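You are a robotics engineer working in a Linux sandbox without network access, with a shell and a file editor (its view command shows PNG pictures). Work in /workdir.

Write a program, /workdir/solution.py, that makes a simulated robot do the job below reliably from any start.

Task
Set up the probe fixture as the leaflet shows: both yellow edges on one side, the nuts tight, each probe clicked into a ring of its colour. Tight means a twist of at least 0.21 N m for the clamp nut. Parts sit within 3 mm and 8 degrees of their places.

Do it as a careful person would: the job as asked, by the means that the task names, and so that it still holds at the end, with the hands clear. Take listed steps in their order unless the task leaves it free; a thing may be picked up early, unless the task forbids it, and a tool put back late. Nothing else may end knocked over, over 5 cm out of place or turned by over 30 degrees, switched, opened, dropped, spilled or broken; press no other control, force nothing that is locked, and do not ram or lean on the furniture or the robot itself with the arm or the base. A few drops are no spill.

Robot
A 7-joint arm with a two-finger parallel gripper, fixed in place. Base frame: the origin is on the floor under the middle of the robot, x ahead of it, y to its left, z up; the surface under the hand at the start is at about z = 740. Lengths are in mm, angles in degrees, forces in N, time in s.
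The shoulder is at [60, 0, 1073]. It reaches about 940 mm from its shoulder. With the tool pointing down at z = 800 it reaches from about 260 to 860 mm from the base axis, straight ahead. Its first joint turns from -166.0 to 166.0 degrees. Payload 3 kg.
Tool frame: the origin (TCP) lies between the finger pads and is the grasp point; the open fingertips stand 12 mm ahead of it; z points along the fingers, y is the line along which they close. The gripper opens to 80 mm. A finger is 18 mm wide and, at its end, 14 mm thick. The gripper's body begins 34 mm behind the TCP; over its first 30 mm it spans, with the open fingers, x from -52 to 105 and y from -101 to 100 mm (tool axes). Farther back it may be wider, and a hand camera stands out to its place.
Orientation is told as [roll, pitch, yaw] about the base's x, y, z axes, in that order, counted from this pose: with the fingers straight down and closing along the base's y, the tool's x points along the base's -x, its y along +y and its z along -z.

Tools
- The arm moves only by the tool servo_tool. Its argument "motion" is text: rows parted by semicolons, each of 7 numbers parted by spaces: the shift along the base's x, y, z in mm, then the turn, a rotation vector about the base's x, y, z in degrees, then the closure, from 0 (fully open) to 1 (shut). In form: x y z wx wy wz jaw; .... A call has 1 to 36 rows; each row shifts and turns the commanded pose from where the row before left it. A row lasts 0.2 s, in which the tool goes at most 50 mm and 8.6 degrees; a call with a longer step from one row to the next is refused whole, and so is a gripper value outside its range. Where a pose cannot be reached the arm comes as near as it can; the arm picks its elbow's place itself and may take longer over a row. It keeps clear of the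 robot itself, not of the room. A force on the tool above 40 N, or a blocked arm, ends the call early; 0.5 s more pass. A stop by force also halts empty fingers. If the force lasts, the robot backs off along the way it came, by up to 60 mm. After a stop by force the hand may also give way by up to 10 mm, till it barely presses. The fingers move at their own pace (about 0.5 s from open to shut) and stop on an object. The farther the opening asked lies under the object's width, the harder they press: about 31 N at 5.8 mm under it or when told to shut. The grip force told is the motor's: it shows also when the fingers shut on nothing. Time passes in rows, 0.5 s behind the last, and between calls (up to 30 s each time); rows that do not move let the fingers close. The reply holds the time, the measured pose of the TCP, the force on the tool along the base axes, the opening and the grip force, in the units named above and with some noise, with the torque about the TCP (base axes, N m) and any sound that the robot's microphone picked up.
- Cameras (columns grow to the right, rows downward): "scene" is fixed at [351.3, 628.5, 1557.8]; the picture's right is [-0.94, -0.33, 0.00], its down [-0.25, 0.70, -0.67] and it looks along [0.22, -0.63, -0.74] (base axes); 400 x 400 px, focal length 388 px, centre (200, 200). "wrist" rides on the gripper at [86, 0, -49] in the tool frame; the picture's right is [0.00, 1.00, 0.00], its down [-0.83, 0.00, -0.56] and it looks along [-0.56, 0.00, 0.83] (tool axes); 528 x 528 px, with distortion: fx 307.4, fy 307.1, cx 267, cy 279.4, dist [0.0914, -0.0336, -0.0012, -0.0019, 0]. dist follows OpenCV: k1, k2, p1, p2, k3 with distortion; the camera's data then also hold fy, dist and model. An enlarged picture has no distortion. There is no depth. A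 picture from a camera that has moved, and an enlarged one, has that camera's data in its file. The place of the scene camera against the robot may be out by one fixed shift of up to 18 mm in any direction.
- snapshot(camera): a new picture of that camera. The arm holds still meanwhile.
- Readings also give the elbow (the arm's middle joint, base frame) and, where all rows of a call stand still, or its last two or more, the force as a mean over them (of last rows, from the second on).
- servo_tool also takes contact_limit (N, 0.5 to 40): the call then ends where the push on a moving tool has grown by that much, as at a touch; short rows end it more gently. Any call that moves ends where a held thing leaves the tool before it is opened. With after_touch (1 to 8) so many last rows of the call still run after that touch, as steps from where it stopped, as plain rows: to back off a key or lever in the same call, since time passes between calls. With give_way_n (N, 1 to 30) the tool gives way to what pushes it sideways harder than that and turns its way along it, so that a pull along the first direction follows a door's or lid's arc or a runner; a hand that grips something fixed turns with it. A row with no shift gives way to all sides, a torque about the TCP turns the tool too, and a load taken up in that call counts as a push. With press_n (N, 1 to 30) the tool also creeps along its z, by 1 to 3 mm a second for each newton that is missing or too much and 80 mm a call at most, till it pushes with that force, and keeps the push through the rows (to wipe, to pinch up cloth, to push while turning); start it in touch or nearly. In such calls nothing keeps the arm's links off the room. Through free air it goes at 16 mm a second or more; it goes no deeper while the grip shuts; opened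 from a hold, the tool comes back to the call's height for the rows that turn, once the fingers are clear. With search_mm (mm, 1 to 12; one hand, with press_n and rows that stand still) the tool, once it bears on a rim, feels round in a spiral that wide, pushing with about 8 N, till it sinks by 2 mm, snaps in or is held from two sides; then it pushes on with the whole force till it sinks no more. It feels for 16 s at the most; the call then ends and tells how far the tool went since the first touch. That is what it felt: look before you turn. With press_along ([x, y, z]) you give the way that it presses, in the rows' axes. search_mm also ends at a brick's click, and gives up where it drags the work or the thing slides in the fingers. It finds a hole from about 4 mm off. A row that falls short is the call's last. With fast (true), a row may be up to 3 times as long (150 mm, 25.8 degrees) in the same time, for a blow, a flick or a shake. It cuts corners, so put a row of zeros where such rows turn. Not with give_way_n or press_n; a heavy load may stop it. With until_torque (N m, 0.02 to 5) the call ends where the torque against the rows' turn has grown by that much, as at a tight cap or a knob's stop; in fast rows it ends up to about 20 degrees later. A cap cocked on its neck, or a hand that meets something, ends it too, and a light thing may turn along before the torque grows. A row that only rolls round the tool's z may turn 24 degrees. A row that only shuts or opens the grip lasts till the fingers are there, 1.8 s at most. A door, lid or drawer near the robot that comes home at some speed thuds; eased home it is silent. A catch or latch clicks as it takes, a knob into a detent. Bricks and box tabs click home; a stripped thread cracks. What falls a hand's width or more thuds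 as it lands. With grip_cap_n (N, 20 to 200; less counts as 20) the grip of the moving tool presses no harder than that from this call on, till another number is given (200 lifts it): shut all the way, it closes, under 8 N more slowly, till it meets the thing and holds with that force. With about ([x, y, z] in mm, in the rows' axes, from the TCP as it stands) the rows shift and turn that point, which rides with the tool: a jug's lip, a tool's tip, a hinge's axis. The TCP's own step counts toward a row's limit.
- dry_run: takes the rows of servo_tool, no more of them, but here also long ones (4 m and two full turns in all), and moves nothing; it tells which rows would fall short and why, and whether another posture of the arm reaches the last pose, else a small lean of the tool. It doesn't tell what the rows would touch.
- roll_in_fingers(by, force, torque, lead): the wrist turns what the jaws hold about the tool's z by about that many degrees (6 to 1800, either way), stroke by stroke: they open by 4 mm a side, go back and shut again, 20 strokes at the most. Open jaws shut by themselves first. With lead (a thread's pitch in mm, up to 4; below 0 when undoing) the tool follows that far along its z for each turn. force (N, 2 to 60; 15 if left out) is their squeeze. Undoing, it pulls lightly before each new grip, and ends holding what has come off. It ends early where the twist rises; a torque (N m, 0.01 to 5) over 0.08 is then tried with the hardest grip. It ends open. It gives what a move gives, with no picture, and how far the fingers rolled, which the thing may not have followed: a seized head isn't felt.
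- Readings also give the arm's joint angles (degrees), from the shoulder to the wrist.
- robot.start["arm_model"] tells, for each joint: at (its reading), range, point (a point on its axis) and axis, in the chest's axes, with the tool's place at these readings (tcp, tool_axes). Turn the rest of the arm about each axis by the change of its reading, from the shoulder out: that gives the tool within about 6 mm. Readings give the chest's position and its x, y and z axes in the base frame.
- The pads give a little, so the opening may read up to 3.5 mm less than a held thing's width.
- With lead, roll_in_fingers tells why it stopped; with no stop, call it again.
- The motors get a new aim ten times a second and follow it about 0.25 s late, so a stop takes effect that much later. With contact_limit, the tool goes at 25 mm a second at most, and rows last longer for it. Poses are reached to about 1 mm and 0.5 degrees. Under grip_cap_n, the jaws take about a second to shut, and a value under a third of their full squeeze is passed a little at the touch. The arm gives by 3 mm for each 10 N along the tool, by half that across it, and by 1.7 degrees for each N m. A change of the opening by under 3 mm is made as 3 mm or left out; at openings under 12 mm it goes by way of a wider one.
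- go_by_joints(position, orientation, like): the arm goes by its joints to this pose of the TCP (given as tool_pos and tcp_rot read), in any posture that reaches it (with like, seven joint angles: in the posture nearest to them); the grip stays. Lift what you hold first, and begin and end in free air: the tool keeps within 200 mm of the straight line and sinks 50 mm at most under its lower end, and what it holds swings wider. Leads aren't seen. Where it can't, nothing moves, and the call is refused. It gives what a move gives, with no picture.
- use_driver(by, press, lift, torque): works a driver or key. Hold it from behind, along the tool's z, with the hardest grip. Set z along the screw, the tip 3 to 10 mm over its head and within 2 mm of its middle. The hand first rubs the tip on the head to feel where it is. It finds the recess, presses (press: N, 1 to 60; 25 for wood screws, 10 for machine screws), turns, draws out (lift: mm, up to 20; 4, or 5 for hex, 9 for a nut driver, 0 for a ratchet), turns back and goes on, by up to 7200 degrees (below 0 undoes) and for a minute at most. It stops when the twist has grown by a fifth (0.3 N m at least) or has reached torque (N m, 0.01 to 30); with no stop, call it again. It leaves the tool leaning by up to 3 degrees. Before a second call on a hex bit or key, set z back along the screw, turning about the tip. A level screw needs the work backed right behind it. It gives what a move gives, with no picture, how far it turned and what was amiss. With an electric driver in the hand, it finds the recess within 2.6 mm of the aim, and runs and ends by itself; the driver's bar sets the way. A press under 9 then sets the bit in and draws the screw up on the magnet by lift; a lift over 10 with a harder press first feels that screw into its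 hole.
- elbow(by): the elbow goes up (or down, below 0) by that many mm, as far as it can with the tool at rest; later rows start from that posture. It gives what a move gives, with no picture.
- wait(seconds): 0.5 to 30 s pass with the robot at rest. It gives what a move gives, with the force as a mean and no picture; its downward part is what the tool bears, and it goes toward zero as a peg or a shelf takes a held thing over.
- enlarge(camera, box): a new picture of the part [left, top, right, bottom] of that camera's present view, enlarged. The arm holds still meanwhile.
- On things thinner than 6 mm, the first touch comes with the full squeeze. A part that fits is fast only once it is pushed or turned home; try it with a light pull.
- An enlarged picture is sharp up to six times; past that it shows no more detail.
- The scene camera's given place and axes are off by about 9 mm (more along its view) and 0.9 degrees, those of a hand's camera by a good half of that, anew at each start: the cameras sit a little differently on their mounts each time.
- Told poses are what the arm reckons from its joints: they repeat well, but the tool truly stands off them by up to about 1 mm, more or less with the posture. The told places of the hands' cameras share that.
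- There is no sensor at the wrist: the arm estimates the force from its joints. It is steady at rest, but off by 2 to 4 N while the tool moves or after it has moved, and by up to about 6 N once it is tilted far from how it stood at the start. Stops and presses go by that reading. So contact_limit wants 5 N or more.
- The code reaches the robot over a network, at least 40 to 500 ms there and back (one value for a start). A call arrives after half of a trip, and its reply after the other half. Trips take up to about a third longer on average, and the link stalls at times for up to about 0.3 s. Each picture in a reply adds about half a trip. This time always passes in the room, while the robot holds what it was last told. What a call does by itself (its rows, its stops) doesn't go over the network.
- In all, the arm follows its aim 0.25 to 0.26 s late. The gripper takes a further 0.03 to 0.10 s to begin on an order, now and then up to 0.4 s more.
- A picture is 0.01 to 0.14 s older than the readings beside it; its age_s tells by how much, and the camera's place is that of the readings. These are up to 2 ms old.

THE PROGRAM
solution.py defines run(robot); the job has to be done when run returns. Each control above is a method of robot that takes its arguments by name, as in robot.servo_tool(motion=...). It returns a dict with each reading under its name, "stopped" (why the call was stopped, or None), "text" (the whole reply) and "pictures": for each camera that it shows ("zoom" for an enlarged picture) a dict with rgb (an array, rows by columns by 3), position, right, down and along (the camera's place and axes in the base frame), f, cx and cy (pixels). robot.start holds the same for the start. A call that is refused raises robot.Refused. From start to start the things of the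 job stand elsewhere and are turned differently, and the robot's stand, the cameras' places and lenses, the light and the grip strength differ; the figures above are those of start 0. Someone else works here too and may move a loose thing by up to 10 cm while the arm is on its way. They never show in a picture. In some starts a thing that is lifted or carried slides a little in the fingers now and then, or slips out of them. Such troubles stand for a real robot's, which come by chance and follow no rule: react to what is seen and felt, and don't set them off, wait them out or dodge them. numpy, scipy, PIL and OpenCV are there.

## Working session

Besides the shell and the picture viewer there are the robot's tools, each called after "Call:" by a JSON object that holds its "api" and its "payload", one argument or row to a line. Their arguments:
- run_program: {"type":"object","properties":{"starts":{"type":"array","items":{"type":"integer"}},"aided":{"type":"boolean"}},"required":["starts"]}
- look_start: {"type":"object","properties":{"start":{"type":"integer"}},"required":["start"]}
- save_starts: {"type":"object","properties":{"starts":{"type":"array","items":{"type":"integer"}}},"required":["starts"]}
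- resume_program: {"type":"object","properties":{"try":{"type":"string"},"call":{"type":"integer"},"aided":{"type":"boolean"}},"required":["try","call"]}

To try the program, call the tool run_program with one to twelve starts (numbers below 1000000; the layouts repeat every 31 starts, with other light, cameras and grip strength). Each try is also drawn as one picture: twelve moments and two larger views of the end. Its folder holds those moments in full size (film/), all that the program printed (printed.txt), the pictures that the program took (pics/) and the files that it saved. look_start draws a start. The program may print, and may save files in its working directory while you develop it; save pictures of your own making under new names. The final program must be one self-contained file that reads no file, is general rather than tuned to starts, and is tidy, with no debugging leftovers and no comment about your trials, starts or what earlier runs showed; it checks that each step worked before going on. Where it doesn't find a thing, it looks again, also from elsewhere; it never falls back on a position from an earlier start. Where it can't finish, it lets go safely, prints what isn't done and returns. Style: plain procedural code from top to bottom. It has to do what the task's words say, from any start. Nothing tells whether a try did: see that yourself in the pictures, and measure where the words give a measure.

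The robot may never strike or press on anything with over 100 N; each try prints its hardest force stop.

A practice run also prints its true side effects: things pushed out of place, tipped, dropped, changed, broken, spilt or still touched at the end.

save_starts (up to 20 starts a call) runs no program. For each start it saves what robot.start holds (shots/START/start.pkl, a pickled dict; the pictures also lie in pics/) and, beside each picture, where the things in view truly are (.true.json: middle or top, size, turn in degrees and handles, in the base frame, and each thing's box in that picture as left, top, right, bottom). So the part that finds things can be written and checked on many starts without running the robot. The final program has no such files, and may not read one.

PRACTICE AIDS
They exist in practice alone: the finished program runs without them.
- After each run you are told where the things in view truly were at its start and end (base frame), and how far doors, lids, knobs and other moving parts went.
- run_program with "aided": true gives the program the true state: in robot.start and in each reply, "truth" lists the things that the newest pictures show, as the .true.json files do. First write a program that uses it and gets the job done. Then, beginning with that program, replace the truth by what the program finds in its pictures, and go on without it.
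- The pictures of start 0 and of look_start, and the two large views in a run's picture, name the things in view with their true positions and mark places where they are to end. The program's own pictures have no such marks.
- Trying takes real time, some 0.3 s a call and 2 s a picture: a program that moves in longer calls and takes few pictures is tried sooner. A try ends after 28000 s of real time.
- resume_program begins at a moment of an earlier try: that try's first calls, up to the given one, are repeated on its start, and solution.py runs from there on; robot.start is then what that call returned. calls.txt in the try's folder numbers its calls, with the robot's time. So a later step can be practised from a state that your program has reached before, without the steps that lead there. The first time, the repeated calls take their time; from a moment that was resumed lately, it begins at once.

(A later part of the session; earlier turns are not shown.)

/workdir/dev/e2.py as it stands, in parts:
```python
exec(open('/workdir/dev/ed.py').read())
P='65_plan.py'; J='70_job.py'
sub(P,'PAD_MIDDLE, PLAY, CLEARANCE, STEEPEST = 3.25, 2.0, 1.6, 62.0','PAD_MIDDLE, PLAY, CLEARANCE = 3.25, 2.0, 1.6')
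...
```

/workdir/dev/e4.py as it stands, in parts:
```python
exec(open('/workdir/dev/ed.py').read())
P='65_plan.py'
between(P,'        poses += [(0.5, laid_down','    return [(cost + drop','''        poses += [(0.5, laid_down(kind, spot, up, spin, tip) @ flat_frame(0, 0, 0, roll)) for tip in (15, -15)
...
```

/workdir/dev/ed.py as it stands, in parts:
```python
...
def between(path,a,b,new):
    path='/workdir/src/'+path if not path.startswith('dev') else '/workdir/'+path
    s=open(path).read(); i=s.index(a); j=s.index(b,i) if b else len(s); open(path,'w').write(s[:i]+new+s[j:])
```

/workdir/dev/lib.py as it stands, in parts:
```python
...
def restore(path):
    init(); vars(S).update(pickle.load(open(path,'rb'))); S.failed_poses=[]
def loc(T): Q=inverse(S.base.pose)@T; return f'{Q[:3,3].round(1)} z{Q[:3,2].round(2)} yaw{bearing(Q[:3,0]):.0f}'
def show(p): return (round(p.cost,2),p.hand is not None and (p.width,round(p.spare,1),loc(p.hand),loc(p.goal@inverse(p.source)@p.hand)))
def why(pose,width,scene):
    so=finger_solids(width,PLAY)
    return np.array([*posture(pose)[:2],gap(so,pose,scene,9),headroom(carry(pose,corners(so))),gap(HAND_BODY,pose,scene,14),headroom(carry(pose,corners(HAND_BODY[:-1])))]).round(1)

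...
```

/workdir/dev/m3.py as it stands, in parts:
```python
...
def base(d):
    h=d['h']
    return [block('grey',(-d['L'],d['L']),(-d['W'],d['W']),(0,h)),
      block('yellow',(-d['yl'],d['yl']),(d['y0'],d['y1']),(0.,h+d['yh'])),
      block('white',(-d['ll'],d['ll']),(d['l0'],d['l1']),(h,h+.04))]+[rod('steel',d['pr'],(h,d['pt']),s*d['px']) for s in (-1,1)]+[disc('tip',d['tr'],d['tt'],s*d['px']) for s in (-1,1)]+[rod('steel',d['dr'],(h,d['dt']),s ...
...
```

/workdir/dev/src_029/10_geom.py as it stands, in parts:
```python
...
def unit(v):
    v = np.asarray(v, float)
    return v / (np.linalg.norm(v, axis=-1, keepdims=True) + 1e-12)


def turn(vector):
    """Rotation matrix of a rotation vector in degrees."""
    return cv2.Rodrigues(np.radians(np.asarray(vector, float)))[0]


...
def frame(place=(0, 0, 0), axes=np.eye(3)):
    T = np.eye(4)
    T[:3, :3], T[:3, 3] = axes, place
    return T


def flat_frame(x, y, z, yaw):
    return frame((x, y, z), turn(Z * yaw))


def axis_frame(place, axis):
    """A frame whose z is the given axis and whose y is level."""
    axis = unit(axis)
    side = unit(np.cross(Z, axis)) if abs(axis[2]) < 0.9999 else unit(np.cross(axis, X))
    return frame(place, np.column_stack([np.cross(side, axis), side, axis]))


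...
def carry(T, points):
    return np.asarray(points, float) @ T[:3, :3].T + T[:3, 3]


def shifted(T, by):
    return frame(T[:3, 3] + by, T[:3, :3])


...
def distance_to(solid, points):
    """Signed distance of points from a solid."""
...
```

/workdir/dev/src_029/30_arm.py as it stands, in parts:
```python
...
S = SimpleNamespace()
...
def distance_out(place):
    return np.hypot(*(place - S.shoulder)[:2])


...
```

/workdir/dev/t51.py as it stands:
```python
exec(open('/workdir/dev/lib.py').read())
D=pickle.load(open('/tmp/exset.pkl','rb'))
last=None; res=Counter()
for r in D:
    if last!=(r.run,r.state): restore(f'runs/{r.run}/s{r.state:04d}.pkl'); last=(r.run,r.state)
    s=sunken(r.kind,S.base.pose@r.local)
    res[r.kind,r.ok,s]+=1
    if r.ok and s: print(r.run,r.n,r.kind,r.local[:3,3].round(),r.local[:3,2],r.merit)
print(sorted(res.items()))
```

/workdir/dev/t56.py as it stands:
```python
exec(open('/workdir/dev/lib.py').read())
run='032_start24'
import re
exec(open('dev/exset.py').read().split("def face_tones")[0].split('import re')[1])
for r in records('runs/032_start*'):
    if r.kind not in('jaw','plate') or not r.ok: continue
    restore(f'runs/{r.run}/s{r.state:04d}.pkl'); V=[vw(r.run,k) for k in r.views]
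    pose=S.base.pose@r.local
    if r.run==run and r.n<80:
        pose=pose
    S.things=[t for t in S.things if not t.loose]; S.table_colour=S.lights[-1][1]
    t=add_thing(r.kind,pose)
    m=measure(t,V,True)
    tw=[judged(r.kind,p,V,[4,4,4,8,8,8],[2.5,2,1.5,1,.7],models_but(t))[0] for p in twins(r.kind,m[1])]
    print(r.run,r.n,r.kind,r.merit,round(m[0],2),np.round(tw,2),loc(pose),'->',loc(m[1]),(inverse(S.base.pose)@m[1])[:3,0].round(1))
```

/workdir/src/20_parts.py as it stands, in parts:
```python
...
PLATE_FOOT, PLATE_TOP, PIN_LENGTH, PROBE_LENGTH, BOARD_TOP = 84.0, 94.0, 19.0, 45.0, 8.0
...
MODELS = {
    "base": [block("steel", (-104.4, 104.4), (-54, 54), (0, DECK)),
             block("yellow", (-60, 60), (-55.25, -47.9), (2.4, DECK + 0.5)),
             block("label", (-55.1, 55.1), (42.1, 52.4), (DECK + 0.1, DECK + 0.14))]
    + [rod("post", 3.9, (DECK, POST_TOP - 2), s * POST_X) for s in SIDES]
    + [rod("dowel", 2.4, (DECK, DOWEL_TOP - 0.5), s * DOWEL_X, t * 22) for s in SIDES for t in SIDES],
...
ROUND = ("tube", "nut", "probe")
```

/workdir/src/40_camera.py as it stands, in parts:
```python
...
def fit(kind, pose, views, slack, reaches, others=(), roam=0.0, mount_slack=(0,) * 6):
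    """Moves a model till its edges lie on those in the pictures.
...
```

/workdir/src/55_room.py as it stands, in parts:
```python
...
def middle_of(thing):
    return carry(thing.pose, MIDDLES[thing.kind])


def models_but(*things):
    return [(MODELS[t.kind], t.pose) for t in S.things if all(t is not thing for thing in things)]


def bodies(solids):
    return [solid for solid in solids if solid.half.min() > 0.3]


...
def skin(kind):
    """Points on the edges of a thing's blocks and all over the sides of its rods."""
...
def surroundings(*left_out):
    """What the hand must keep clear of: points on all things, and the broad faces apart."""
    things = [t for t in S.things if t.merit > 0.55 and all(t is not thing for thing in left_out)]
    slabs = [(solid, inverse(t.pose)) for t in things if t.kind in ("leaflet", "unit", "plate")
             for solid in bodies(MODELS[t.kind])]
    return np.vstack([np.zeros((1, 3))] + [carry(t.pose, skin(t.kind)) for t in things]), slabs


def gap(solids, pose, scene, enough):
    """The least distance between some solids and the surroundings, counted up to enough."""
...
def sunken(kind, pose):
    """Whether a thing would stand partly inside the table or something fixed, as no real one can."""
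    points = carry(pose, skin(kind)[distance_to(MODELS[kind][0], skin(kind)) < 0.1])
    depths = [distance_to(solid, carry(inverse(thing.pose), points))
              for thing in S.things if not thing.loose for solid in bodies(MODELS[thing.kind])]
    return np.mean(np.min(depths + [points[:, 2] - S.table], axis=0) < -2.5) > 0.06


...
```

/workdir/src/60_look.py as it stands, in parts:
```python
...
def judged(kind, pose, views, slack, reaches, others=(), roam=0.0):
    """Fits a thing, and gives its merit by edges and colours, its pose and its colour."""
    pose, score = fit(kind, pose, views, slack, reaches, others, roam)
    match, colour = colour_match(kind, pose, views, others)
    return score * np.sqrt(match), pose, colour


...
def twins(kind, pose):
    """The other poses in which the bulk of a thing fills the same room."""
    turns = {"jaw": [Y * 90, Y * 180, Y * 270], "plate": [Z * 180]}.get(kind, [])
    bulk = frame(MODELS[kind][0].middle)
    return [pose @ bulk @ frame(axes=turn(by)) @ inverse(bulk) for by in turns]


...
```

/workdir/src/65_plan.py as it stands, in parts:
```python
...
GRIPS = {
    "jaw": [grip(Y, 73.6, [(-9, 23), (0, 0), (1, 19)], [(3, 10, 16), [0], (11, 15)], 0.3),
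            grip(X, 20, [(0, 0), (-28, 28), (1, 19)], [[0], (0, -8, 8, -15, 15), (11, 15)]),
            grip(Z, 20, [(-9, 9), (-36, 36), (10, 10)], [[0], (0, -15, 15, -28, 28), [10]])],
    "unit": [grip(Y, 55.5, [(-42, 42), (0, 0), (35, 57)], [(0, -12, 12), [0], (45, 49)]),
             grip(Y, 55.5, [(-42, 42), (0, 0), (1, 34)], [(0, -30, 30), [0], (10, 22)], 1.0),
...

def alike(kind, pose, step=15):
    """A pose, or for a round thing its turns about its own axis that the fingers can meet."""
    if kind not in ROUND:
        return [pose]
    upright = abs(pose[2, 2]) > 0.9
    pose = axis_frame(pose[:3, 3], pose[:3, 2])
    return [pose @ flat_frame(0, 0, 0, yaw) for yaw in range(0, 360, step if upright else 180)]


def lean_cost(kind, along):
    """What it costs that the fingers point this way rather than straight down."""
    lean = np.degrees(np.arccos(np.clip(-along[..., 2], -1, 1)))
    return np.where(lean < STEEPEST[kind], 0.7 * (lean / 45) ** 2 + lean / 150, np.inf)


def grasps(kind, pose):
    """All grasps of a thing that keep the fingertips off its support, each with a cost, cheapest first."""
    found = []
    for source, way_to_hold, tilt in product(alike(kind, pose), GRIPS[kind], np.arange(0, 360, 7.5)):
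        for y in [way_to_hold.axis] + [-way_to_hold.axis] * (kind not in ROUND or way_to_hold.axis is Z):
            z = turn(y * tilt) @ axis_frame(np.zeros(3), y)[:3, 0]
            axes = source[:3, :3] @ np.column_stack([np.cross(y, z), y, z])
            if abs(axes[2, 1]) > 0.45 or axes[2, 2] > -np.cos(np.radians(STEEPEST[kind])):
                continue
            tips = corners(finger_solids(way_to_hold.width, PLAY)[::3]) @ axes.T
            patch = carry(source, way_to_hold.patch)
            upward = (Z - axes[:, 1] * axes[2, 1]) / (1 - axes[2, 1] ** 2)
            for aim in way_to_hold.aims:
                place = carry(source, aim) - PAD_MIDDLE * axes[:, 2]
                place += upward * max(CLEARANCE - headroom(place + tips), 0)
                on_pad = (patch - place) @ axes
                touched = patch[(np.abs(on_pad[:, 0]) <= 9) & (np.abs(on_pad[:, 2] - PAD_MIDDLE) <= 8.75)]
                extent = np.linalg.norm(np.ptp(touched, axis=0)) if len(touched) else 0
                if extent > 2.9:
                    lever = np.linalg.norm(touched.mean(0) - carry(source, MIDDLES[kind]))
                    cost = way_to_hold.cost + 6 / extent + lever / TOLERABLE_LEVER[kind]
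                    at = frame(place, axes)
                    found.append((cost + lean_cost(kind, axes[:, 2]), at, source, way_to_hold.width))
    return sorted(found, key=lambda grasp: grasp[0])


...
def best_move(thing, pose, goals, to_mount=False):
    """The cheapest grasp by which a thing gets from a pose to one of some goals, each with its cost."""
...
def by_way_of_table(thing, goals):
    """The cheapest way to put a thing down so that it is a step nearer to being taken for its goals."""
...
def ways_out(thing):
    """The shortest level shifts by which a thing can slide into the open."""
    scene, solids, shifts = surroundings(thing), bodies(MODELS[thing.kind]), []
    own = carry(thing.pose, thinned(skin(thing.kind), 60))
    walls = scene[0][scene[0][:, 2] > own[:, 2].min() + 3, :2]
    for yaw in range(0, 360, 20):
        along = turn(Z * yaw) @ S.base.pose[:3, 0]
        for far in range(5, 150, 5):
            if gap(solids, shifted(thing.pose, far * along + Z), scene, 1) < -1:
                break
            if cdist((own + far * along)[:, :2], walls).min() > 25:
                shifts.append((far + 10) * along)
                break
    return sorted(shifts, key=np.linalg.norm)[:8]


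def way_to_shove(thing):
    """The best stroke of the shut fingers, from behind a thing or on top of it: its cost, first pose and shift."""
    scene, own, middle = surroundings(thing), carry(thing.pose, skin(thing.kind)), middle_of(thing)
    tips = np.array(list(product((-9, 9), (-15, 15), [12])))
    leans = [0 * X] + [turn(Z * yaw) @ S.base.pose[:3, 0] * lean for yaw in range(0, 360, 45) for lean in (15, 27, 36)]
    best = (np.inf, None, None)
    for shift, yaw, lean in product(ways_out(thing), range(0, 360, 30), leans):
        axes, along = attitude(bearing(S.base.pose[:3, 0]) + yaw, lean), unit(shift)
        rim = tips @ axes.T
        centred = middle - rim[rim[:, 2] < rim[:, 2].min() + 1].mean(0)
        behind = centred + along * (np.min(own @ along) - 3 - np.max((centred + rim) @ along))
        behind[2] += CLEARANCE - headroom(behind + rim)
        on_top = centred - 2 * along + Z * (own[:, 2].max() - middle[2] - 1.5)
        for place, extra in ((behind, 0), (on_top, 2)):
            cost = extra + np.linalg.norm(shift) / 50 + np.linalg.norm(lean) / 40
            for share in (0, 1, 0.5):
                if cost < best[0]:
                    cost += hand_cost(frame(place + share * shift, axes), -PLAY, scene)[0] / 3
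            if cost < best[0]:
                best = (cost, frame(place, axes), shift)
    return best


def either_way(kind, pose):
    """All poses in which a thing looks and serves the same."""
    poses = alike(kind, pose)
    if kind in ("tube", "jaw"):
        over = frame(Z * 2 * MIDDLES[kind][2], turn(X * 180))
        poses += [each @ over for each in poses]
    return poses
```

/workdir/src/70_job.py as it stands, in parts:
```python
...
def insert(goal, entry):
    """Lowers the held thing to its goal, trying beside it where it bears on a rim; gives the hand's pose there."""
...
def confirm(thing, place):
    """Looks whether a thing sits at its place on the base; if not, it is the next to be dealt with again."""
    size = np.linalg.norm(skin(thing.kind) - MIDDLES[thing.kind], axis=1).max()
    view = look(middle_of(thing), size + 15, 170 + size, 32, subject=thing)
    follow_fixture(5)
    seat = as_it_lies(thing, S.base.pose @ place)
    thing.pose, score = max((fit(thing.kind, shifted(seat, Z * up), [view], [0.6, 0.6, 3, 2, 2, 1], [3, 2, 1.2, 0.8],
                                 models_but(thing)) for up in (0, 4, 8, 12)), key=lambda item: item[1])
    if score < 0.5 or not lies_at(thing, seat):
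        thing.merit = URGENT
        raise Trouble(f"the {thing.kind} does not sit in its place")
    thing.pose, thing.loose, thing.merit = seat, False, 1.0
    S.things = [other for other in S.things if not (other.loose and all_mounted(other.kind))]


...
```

```bash
cd /workdir; cat > /tmp/e5.py <<'E'
import sys; sys.path.insert(0,'dev'); from ed import *
sub('55_room.py','''    points = carry(pose, skin(kind)[distance_to(MODELS[kind][0], skin(kind)) < 0.1])
''','''    points = carry(pose, skin(kind)[(kind != "probe") | (skin(kind)[:, 2] >= PIN_LENGTH)])
''')
sub('70_job.py','''    thing.pose, score = max((fit(thing.kind, shifted(seat, Z * up), [view], [0.6, 0.6, 3, 2, 2, 1], [3, 2, 1.2, 0.8],
                                 models_but(thing)) for up in (0, 4, 8, 12)), key=lambda item: item[1])
''','''    terms = [view], [0.6, 0.6, 3, 2, 2, 1], [3, 2, 1.2, 0.8], models_but(thing)
    pose, score = max((fit(thing.kind, shifted(seat, Z * up), *terms) for up in (0, 4, 8, 12)), key=lambda item: item[1])
    rivals = [twin for twin in twins(thing.kind, pose) if not sunken(thing.kind, twin)]
    thing.pose = max([pose] + rivals, key=lambda each: judged(thing.kind, each, *terms)[0])
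''')
E
python /tmp/e5.py; python dev/t56.py | grep start24; python dev/t51.py;  bash dev/f.sh 032_start9 190 230 190;  bash dev/f.sh 032_start9 230 560 190 | grep -v 'survey\|board\|follow_fix' | head -70
```

```text
032_start24 27 jaw 0.77 0.76 [0.67 0.61 0.5 ] [-311.1  -49.5    8.1] z[0.01 0.   1.  ] yaw2 -> [-311.1  -49.4    8.1] z[0.01 0.   1.  ] yaw2 [ 1.  0. -0.]
032_start24 47 jaw 0.68 0.8 [0.29 0.68 0.34] [-174.5  -66.4   15.5] z[-0.69 -0.72  0.13] yaw-134 -> [-188.2  -80.7   18. ] z[ 0.69  0.72 -0.13] yaw-2 [ 0.2 -0.   1. ]
032_start24 57 jaw 0.64 0.7 [0.31 0.63 0.32] [-173.7  -66.8   15.5] z[-0.68 -0.72  0.14] yaw-133 -> [-187.9  -81.1   18.2] z[ 0.68  0.72 -0.14] yaw0 [0.2 0.  1. ]
032_start24 77 jaw 0.59 0.48 [0.28 0.58 0.25] [  76.3 -145.7   10.4] z[0.53 0.85 0.  ] yaw0 -> [  73.5 -144.2   10.3] z[0.53 0.85 0.  ] yaw-75 [ 0. -0.  1.]
032_start24 97 jaw 0.51 0.77 [0.5  0.52 0.42] [  90.  -136.7   -0.1] z[0. 0. 1.] yaw-170 -> [  89.5 -136.6   -0.2] z[0. 0. 1.] yaw9 [ 1.   0.2 -0. ]
032_start24 122 jaw 0.82 0.81 [0.53 0.56 0.45] [-400.3 -142.    -0.7] z[ 0.01 -0.01  1.  ] yaw-47 -> [-400.3 -142.    -0.7] z[ 0.01 -0.01  1.  ] yaw-47 [ 0.7 -0.7 -0. ]
032_start24 239 plate 0.76 0.75 [0.29] [-310.2  135.6   20.6] z[0.   0.01 1.  ] yaw0 -> [-310.2  135.6   20.6] z[0.   0.01 1.  ] yaw0 [ 1.  0. -0.]
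031_start1 1381 tube [-41. -37.  18.] [ 1.   -0.    0.01] 0.52
031_start1 2044 tube [31. 48. 13.] [ 1.   -0.    0.05] 0.63
031_start1 2072 tube [105. -15.   2.] [0.03 1.   0.01] 0.64
031_start1 3142 probe [282. -57.  10.] [-0.97 -0.24 -0.01] 0.64
[(('jaw', False, np.False_), 2), (('jaw', True, np.False_), 59), (('nut', False, np.False_), 3), (('nut', True, np.False_), 75), (('plate', False, np.True_), 2), (('plate', True, np.False_), 28), (('probe', False, np.False_), 5), (('probe', False, np.True_), 4), (('probe', True, np.False_), 332), (('probe', True, np.True_), 1), (('tube', False, np.False_), 14), (('tube', False, np.True_), 31), (('tube', True, np.False_), 56), (('tube', True, np.True_), 3), (('unit', False, np.False_), 10), (('unit', False, np.True_), 1), (('unit', True, np.False_), 26)]
[194]  board [ 1.1 -1.1  0. ] 0.88
[194] examine nut None True 0.87 [401.2 172.    8.1] z[0.   0.02 1.  ] yaw139.1
[194] pick nut cost 2.93 w 28 spare 2.9 hand [400.  170.7  24.7] z[ 0.35  0.48 -0.8 ] yaw54.7 ->  [  41.9 -135.5   16.6] z[-0.59  0.16 -0.79] yaw164.8
[197]  fit confirm nut 0.97 d [-0.02 -0.46  0.01] w [-0. -0.  0.]
[197]  fit confirm nut 0.97 d [-0.02 -0.46  0.01] w [-0. -0.  0.]
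[199]  settle [0.12 0.27 1.  ] [-0.19  0.23  0.18]
[200]    servo_tool {'contact_limit': 8} z 763.3 F [1.1, -3.0, 2.0] w 33.8 
[202]    servo_tool {} z 792.7 F [1.1, -3.5, 0.8] w 0.0 stopped in row 3: the held thing left the tool
[202] TROUBLE in pick the fingers did not keep the nut hand [399.7 170.5  53.3] z[ 0.34  0.48 -0.81] yaw54.6 [-86.7, 72.2, 18.3, 59.0, -49.0, 18.3, -143.6]
[208] survey [401. 172.   0.] 160 nut nut:83 grey:80 red:72 brown:72 black:70 brown:70 blue:70 grey:64 black:74 nut:80
[214]  board [-0.3  0.2  0. ] 1.0
[214] examine nut None True 0.81 [399.2 180.6   7.6] z[0.07 0.83 0.56] yaw-87.5
[218]  fit follow_fixture plate 0.99 d [-0.59  0.57  0.15] w [ 0.   0.  -0.1]
[224]  board [-0.1  0.   0. ] 1.0
[224] examine nut None True 0.81 [398.9 182.    7.6] z[0.07 0.83 0.56] yaw-91.8
[224] TROUBLE in fetch the hand cannot get at the nut hand [379.9 156.2 157. ] z[ 0.13  0.24 -0.96] yaw61.7 [-91.5, 63.3, 33.2, 56.9, -36.0, 52.0, -166.6]
[228]  fit follow_fixture plate 0.97 d [ 0.06 -0.16  0.1 ] w [0. 0. 0.]
[234] examine nut None True 0.89 [264.7  91.6   8.2] z[0. 0. 1.] yaw133.7
[234] pick nut cost 0.59 w 28 spare 9 hand [264.7  91.6  25.4] z[-0. -0. -1.] yaw-0.1 ->  [-86.   -0.  111.2] z[ 0. -0. -1.] yaw-15.1
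[237]  fit confirm nut 0.97 d [ 0.23 -0.28  0.05] w [ 0. -0. -0.]
[237]  fit confirm nut 0.97 d [ 0.23 -0.28  0.05] w [ 0. -0. -0.]
[238]  settle [ 0.    0.08 -0.13] [ 0.23  0.   -0.02]
[239]    servo_tool {'contact_limit': 8} z 765.3 F [0.8, -1.9, 0.8] w 40.9 
[241]  picked w 25.3 F [-0.3, -1.4, -1.1] 36.3
[244]  fit measure_grip nut 0.98 d [-0.2  -0.01  2.1 ] w [-0.   0.4  0. ]
[244]  guide plate [-0.03 -0.09  0.05] 0.97
[247]  settle [ 0.2   0.07 -0.12] [ 0.22  0.02 -0.24]
[248]    servo_tool {'contact_limit': 8} z 863.1 F [0.9, -4.6, 3.4] w 25.3 
[249]    servo_tool {'contact_limit': 8} z 861.3 F [-0.4, -3.0, 2.2] w 25.3 stopped in row 2 TOUCH
[249]  sink True left 1.5 off [-0.2  -0.43]
[249]  inserted, left 1.53
[254]  settle [-0.29  0.18 -0.15] [ 0.22 -0.27  0.15]
[255]    servo_tool {'contact_limit': 8} z 851.2 F [1.8, -1.1, 0.7] w 42.3 
[256]  settle [ 0.31 -0.12  0.25] [-0.38  0.2  -0.  ]
[257]    roll_in_fingers {'by': 900, 'force': 15, 'torque': 0.35, 'lead': 1.25} z 847.7 F [0.9, -2.0, -0.9] w 40.7 mean force: [1.07, -2.0, -0.89] | fingers rolled: 900.0 | strokes: 6
[260]  settle [ 0.21 -0.42  0.15] [ 0.03  0.19 -0.  ]
[261]    roll_in_fingers {'by': 900, 'force': 15, 'torque': 0.35, 'lead': 1.25} z 847.3 F [1.3, -1.7, 1.7] w 40.7 mean force: [1.16, -1.84, 1.68] | fingers rolled: 900.0 | strokes: 6
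[263]  settle [ 0.31  0.08 -0.15] [-0.09  0.12  0.  ]
[264]    roll_in_fingers {'by': 900, 'force': 15, 'torque': 0.35, 'lead': 1.25} z 852.5 F [-0.1, -1.2, -0.3] w 40.5 mean force: [0.64, -1.41, -0.2] | fingers rolled: 900.0 | strokes: 6
[267]  settle [-0.79  0.28 -0.25] [ 0.07 -0.03  0.  ]
[268]    roll_in_fingers {'by': 900, 'force': 15, 'torque': 0.35, 'lead': 1.25} z 852.2 F [-0.5, -3.6, 1.7] w 42.3 mean force: [-0.45, -3.39, 1.64] | fingers rolled: 255.0 | strokes: 6 | sto
[273]  fit confirm nut 0.96 d [0.3  0.01 0.65] w [0.2 0.4 0. ]
[273]  fit confirm nut 0.96 d [ 0.17  0.1  -3.08] w [0.3 0.4 0. ]
[273]  fit confirm nut 0.96 d [ 0.05  0.19 -6.81] w [0.3 0.4 0. ]
[273]  fit confirm nut 0.3 d [0.09 0.09 0.24] w [0.2 0.  0. ]
[273]  confirmed nut [-86.  -0.  94.] z[0. 0. 1.] yaw-0.3 cpu 102 real 740 t 704.5
[273] == done nut
[279] examine nut None True 0.82 [400.7 180.7   8.2] z[0.07 0.83 0.56] yaw-92.0
[282]    servo_tool {'contact_limit': 8} z 765.0 F [1.3, -3.6, 1.9] w 0.0 
[283]    servo_tool {'contact_limit': 14} z 765.2 F [-0.5, -4.5, 1.4] w 0.0 
[293] examine nut None True 0.91 [407.6 204.5   5.7] z[0.1  0.77 0.63] yaw-104.9
[293] TROUBLE in fetch the hand cannot get at the nut hand [340.3 169.9 138. ] z[ 0.46  0.28 -0.84] yaw-148.2 [-36.2, 67.6, -48.2, 71.8, 37.1, 31.4, 23.5]
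[303] examine nut None True 0.83 [407.9 204.1   7. ] z[0.09 0.75 0.65] yaw-106.8
[306]    servo_tool {'contact_limit': 8} z 766.3 F [1.7, -5.9, 2.2] w 0.0 
[307]    servo_tool {'contact_limit': 14} z 766.9 F [0.8, -2.3, 1.2] w 0.0 
[317] examine nut None True 0.86 [409.7 208.8   5.5] z[0.1  0.77 0.63] yaw-105.5
[317] TROUBLE in fetch the hand cannot get at the nut hand [341.9 174.9 138.5] z[ 0.45  0.28 -0.85] yaw-148.4 [-34.6, 71.5, -53.6, 68.9, 45.4, 35.1, 20.5]
[323]    joints [-73.06201065632914, 5, 0, 115, 0, 60, 1.0] [-72.8, -9.2, -0.4, 134.1, 0.0, 55.2, -0.1] None
[328] examine nut None True 0.86 [410.3 208.9   7.2] z[0.09 0.76 0.65] yaw-111.3
[331]    servo_tool {'contact_limit': 8} z 766.2 F [0.1, -4.0, 0.9] w 0.0 
[332]    servo_tool {'contact_limit': 14} z 765.9 F [0.1, -3.3, 0.7] w 0.0 
[342] examine nut None True 0.89 [410.4 211.2   6.7] z[0.1  0.76 0.65] yaw-105.1
[342] TROUBLE in fetch the hand cannot get at the nut hand [413.1 137.8 138.1] z[-0.02  0.53 -0.85] yaw-88.1 [-95.8, 59.1, 26.6, 71.1, -2.7, 28.2, -41.3]
[352] examine nut None True 0.87 [410.3 211.2   5.7] z[0.1  0.77 0.64] yaw-105.9
[352] TROUBLE in fetch the hand cannot get at the nut hand [340.1 175.5 158.4] z[ 0.59  0.36 -0.72] yaw-148.4 [-53.2, 54.1, -22.6, 77.5, -31.2, 18.7, 68.8]
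[434] TROUBLE in locate no nut is to be seen hand [-433.1  113.6  269.3] z[-0.09  0.15 -0.98] yaw-58.9 [-29.3, 51.3, 28.4, 57.1, -24.3, 66.5, 9.1]
[444] examine nut None True 0.86 [410.2 210.3   7.3] z[0.1  0.76 0.65] yaw-112.3
[444] TROUBLE in fetch the hand cannot get at the nut hand [414.4 137.5 137.2] z[-0.01  0.53 -0.85] yaw-88.6 [-97.4, 60.1, 29.0, 70.6, -7.3, 28.5, -38.4]
[519]    joints [-18.237094207784843, 5, 0, 115, 0, 60, 28.0] [-23.5, -9.6, 5.0, 134.5, 1.3, 55.0, 29.6] None
[527] TROUBLE in locate no nut is to be seen hand [-433.9  114.8  268.5] z[-0.09  0.14 -0.99] yaw-58.8 [-18.1, 49.3, 8.0, 56.2, -6.6, 65.4, 2.4]
[537] examine nut None True 0.84 [410.2 210.3   7.3] z[0.1  0.75 0.65] yaw-106.2
[540]    servo_tool {'contact_limit': 8} z 765.1 F [0.4, -3.4, 4.4] w 0.0 
[541]    servo_tool {'contact_limit': 14} z 765.5 F [-0.7, -5.6, 1.0] w 0.0 
[551] examine nut None True 0.85 [410.4 211.5   7.7] z[0.08 0.75 0.65] yaw-78.6
[551] TROUBLE in fetch the hand cannot get at the nut hand [414.3 139.  139.5] z[-0.02  0.54 -0.84] yaw-88.1 [-87.6, 56.7, 15.0, 70.3, 15.1, 28.9, -51.0]
[552] END
[552] memory 561
```

```bash
cd /workdir; ls runs/032_start9/s*; cat > dev/t57.py <<'E'
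exec(open('/workdir/dev/lib.py').read())
restore('runs/032_start9/s0273.pkl')
t=[t for t in S.things if t.kind=='nut' and t.loose][0]; print(loc(t.pose),distance_out(middle_of(t)),(S.base.pose[:3,:3].T@unit((middle_of(t)-S.shoulder)*[1,1,0])))
sc=surroundings(t)
for c,at,src,w in grasps('nut',t.pose):
    if at[:3,2]@unit((middle_of(t)-S.shoulder)*[1,1,0])>0.35: print(round(c,2),w,loc(at),why(at,w,sc))
E
python dev/t57.py | uniq | head -40
```

```text
runs/032_start9/s0024.pkl
runs/032_start9/s0052.pkl
runs/032_start9/s0079.pkl
runs/032_start9/s0105.pkl
runs/032_start9/s0135.pkl
runs/032_start9/s0162.pkl
runs/032_start9/s0188.pkl
runs/032_start9/s0273.pkl
runs/032_start9/solution.py
[400.9 181.    7.6] z[0.08 0.83 0.56] yaw-92 872.0988693627779 [0.48 0.88 0.  ]
1.0 28 [401.6 189.5  17.2] z[ 0.04  0.44 -0.9 ] yaw85 [   inf -106.     2.2    2.4   14.    26.1]
1.0 28 [401.8 191.1  18.3] z[ 0.04  0.44 -0.9 ] yaw85 [   inf -106.     4.1    3.6   14.    27.2]
1.0 28 [401.6 189.5  17.2] z[ 0.04  0.44 -0.9 ] yaw-95 [   inf -106.     2.2    2.4   10.     9.8]
1.0 28 [401.8 191.1  18.3] z[ 0.04  0.44 -0.9 ] yaw-95 [   inf -106.     4.1    3.6   11.4   10.9]
1.2 28 [401.6 189.1  17. ] z[ 0.05  0.55 -0.83] yaw85 [   inf -106.     2.3    2.    14.    16.9]
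1.2 28 [401.8 190.8  18.1] z[ 0.05  0.55 -0.83] yaw85 [   inf -106.     4.3    3.1   14.    18.1]
1.2 28 [401.6 189.1  17. ] z[ 0.05  0.55 -0.83] yaw-95 [   inf -106.     2.3    2.     3.6   -5.6]
1.2 28 [401.8 190.8  18.1] z[ 0.05  0.55 -0.83] yaw-95 [   inf -106.     4.3    3.1    5.5   -4.5]
1.45 28 [401.6 188.8  16.7] z[ 0.06  0.66 -0.75] yaw85 [   inf -106.     2.2    1.8   14.     7.6]
1.45 28 [401.7 190.4  17.8] z[ 0.06  0.66 -0.75] yaw85 [   inf -106.     4.1    2.9   14.     8.7]
1.45 28 [401.6 188.8  16.7] z[ 0.06  0.66 -0.75] yaw-95 [  1.1  59.    2.2   1.8   5.3 -22.7]
1.45 28 [401.7 190.4  17.8] z[ 0.06  0.66 -0.75] yaw-95 [  1.1  59.    4.1   2.9   6.1 -21.6]
1.73 28 [401.5 188.5  16.4] z[ 0.07  0.75 -0.66] yaw-95 [  1.1  80.    1.9   1.7   9.5 -31.2]
1.73 28 [401.7 190.1  17.5] z[ 0.07  0.75 -0.66] yaw-95 [  1.2  77.    3.8   2.8  11.4 -30.1]
1.73 28 [401.5 188.5  16.4] z[ 0.07  0.75 -0.66] yaw85 [   1.5 -100.     1.9    1.7    9.5   -1.8]
1.73 28 [401.7 190.1  17.5] z[ 0.07  0.75 -0.66] yaw85 [   1.6 -103.     3.8    2.8   11.4   -0.7]
```

```bash
cd /workdir; cat > /tmp/e6.py <<'E'
import sys; sys.path.insert(0,'dev'); from ed import *
between('65_plan.py','def alike(','def lean_cost','''def alike(kind, pose, rolls=(0,)):
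    """A pose, or for a round thing its turns about its own axis that the fingers can meet."""
    if kind not in ROUND:
        return [pose]
    yaws = range(0, 360, 15) if abs(pose[2, 2]) > 0.9 else [half + roll for half in (0, 180) for roll in rolls]
    return [axis_frame(pose[:3, 3], pose[:3, 2]) @ flat_frame(0, 0, 0, yaw) for yaw in yaws]


''')
sub('65_plan.py','''    found = []
    for source, way_to_hold, tilt in product(alike(kind, pose), GRIPS[kind], np.arange(0, 360, 7.5)):
''','''    found, sources = [], alike(kind, pose, (0, 12, -12, 24, -24)[:3 if kind == "probe" else 5])
    for source, way_to_hold, tilt in product(sources, GRIPS[kind], np.arange(0, 360, 7.5)):
''')
sub('65_plan.py','''                    at = frame(place, axes)
                    found.append((cost + lean_cost(kind, axes[:, 2]), at, source, way_to_hold.width))
''','''                    cost += lean_cost(kind, axes[:, 2]) + 7 * abs(source[2, 1]) * (kind in ROUND)
                    found.append((cost, frame(place, axes), source, way_to_hold.width))
''')
sub('65_plan.py','''            if cdist((own + far * along)[:, :2], walls).min() > 25:
''','''            near_enough = distance_out(middle_of(thing) + far * along) < max(800, distance_out(middle_of(thing)) - 30)
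            if near_enough and cdist((own + far * along)[:, :2], walls).min() > 25:
''')
sub('65_plan.py','''    """The shortest level shifts by which a thing can slide into the open."""''','''    """The shortest level shifts by which a thing can slide into the open, and nearer if it lies far out."""''')
sub('65_plan.py','''    leans = [0 * X] + [turn(Z * yaw) @ S.base.pose[:3, 0] * lean for yaw in range(0, 360, 45) for lean in (15, 27, 36)]
''','''    leans = [turn(Z * yaw) @ S.base.pose[:3, 0] * lean for lean in (0, 15, 27, 36, 48)
             for yaw in range(0, 360 if lean else 1, 45)]
''')
E
python /tmp/e6.py; cat >> dev/t57.py <<'E'
print('----')
goals=[(0,p) for p in either_way('nut',S.base.pose@frame((86,0,94)))]
for d in (0,10,20,30,40,60):
    u=SimpleNamespace(**vars(t)); u.pose=shifted(t.pose,d*unit((middle_of(t)-S.shoulder)*[1,1,0])); S.things=[x for x in S.things if not(x.kind=='nut' and x.loose)]+[u]
    t0=time.time(); p=by_way_of_table(u,goals); t1=time.time(); c,at,sh=way_to_shove(u); print(d,show(p),round(t1-t0,1),'shove',round(c,1),at is not None and (loc(at),(sh@S.base.pose[:3,:3]).round()),round(time.time()-t1,1))
for u in S.things:
    if u.kind=='probe':
        t0=time.time(); p=best_move(u,u.pose,[(up / 8, shifted(pose, Z * up)) for pose in either_way("probe", S.base.pose@frame((33,0,75))) for up in (0, 4, 7, 10)],True); print(show(p),round(time.time()-t0,1))
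E
python dev/t57.py | sed -n '/----/,$p'
```

```text
----
0 (np.float64(7.62), (28, np.float64(5.3), '[400.1 189.4  21.7] z[ 0.26  0.52 -0.81] yaw85', '[  83.3 -138.4   21.2] z[-0. -0. -1.] yaw-45')) 12.5 shove inf False 0.1
10 (np.float64(9.08), (28, 9, '[404.9 197.8  21.7] z[ 0.26  0.63 -0.73] yaw87', '[  83.1 -138.2   21.3] z[ 0.09 -0.09 -0.99] yaw-45')) 12.5 shove inf False 0.2
20 (inf, False) 19.2 shove inf False 0.2
30 (inf, False) 21.5 shove inf False 0.2
40 (inf, False) 22.3 shove inf False 1.0
60 (inf, False) 22.7 shove inf False 1.9
(np.float64(4.92), (12, np.float64(0.7), '[306.6  -8.2  24.6] z[ 0.48 -0.45 -0.75] yaw-43', '[ 41.5   2.2 116.7] z[-0.68 -0.18 -0.71] yaw15')) 0.7
(inf, False) 1.0
(inf, False) 0.6
(inf, False) 0.6
(inf, False) 0.5
(inf, False) 0.7
(inf, False) 0.6
(inf, False) 0.5
```

```bash
cd /workdir; cat > dev/t58.py <<'E'
exec(open('/workdir/dev/lib.py').read())
restore('runs/032_start9/s0273.pkl')
t=[t for t in S.things if t.kind=='nut' and t.loose][0]
sc=surroundings(t); own=carry(t.pose,skin('nut')); print(own[:,2].min()-S.table, [(x.kind,loc(x.pose)) for x in S.things if np.linalg.norm(x.pose[:3,3]-t.pose[:3,3])<220])
walls=sc[0][sc[0][:,2]>own[:,2].min()+3,:2]
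a=-unit((middle_of(t)-S.shoulder)*[1,1,0])
for far in range(5,100,10): print(far,gap(bodies(MODELS['nut']),shifted(t.pose,far*a+Z),sc,1),cdist((own+far*a)[:,:2],walls).min())
E
python dev/t58.py
```

```text
-0.6654605976093535 [('probe board', '[311.4  39.9   0. ] z[0. 0. 1.] yaw-0'), ('probe', '[362.8  60.4  15.1] z[ 0.46 -0.89  0.02] yaw116'), ('probe', '[386.4  -7.2  14. ] z[ 0.88  0.48 -0.01] yaw18'), ('probe', '[302.4 148.8  12.5] z[-0.99 -0.16 -0.01] yaw108'), ('probe', '[376.5   3.7  10. ] z[-0.99 -0.12  0.11] yaw6'), ('nut', '[400.9 181.    7.6] z[0.08 0.83 0.56] yaw-92')]
5 -1.7194597394993707 0.4506900941928249
15 -3.3461780904506213 1.0189778342830935
25 -1.0401450246520199 0.699668489049051
35 1 7.038354680729997
45 1 15.606129411966787
55 1 24.54553472358326
65 1 33.24690722845837
75 1 41.97922047503887
85 1 41.21256354578956
95 1 33.02181061838398
```

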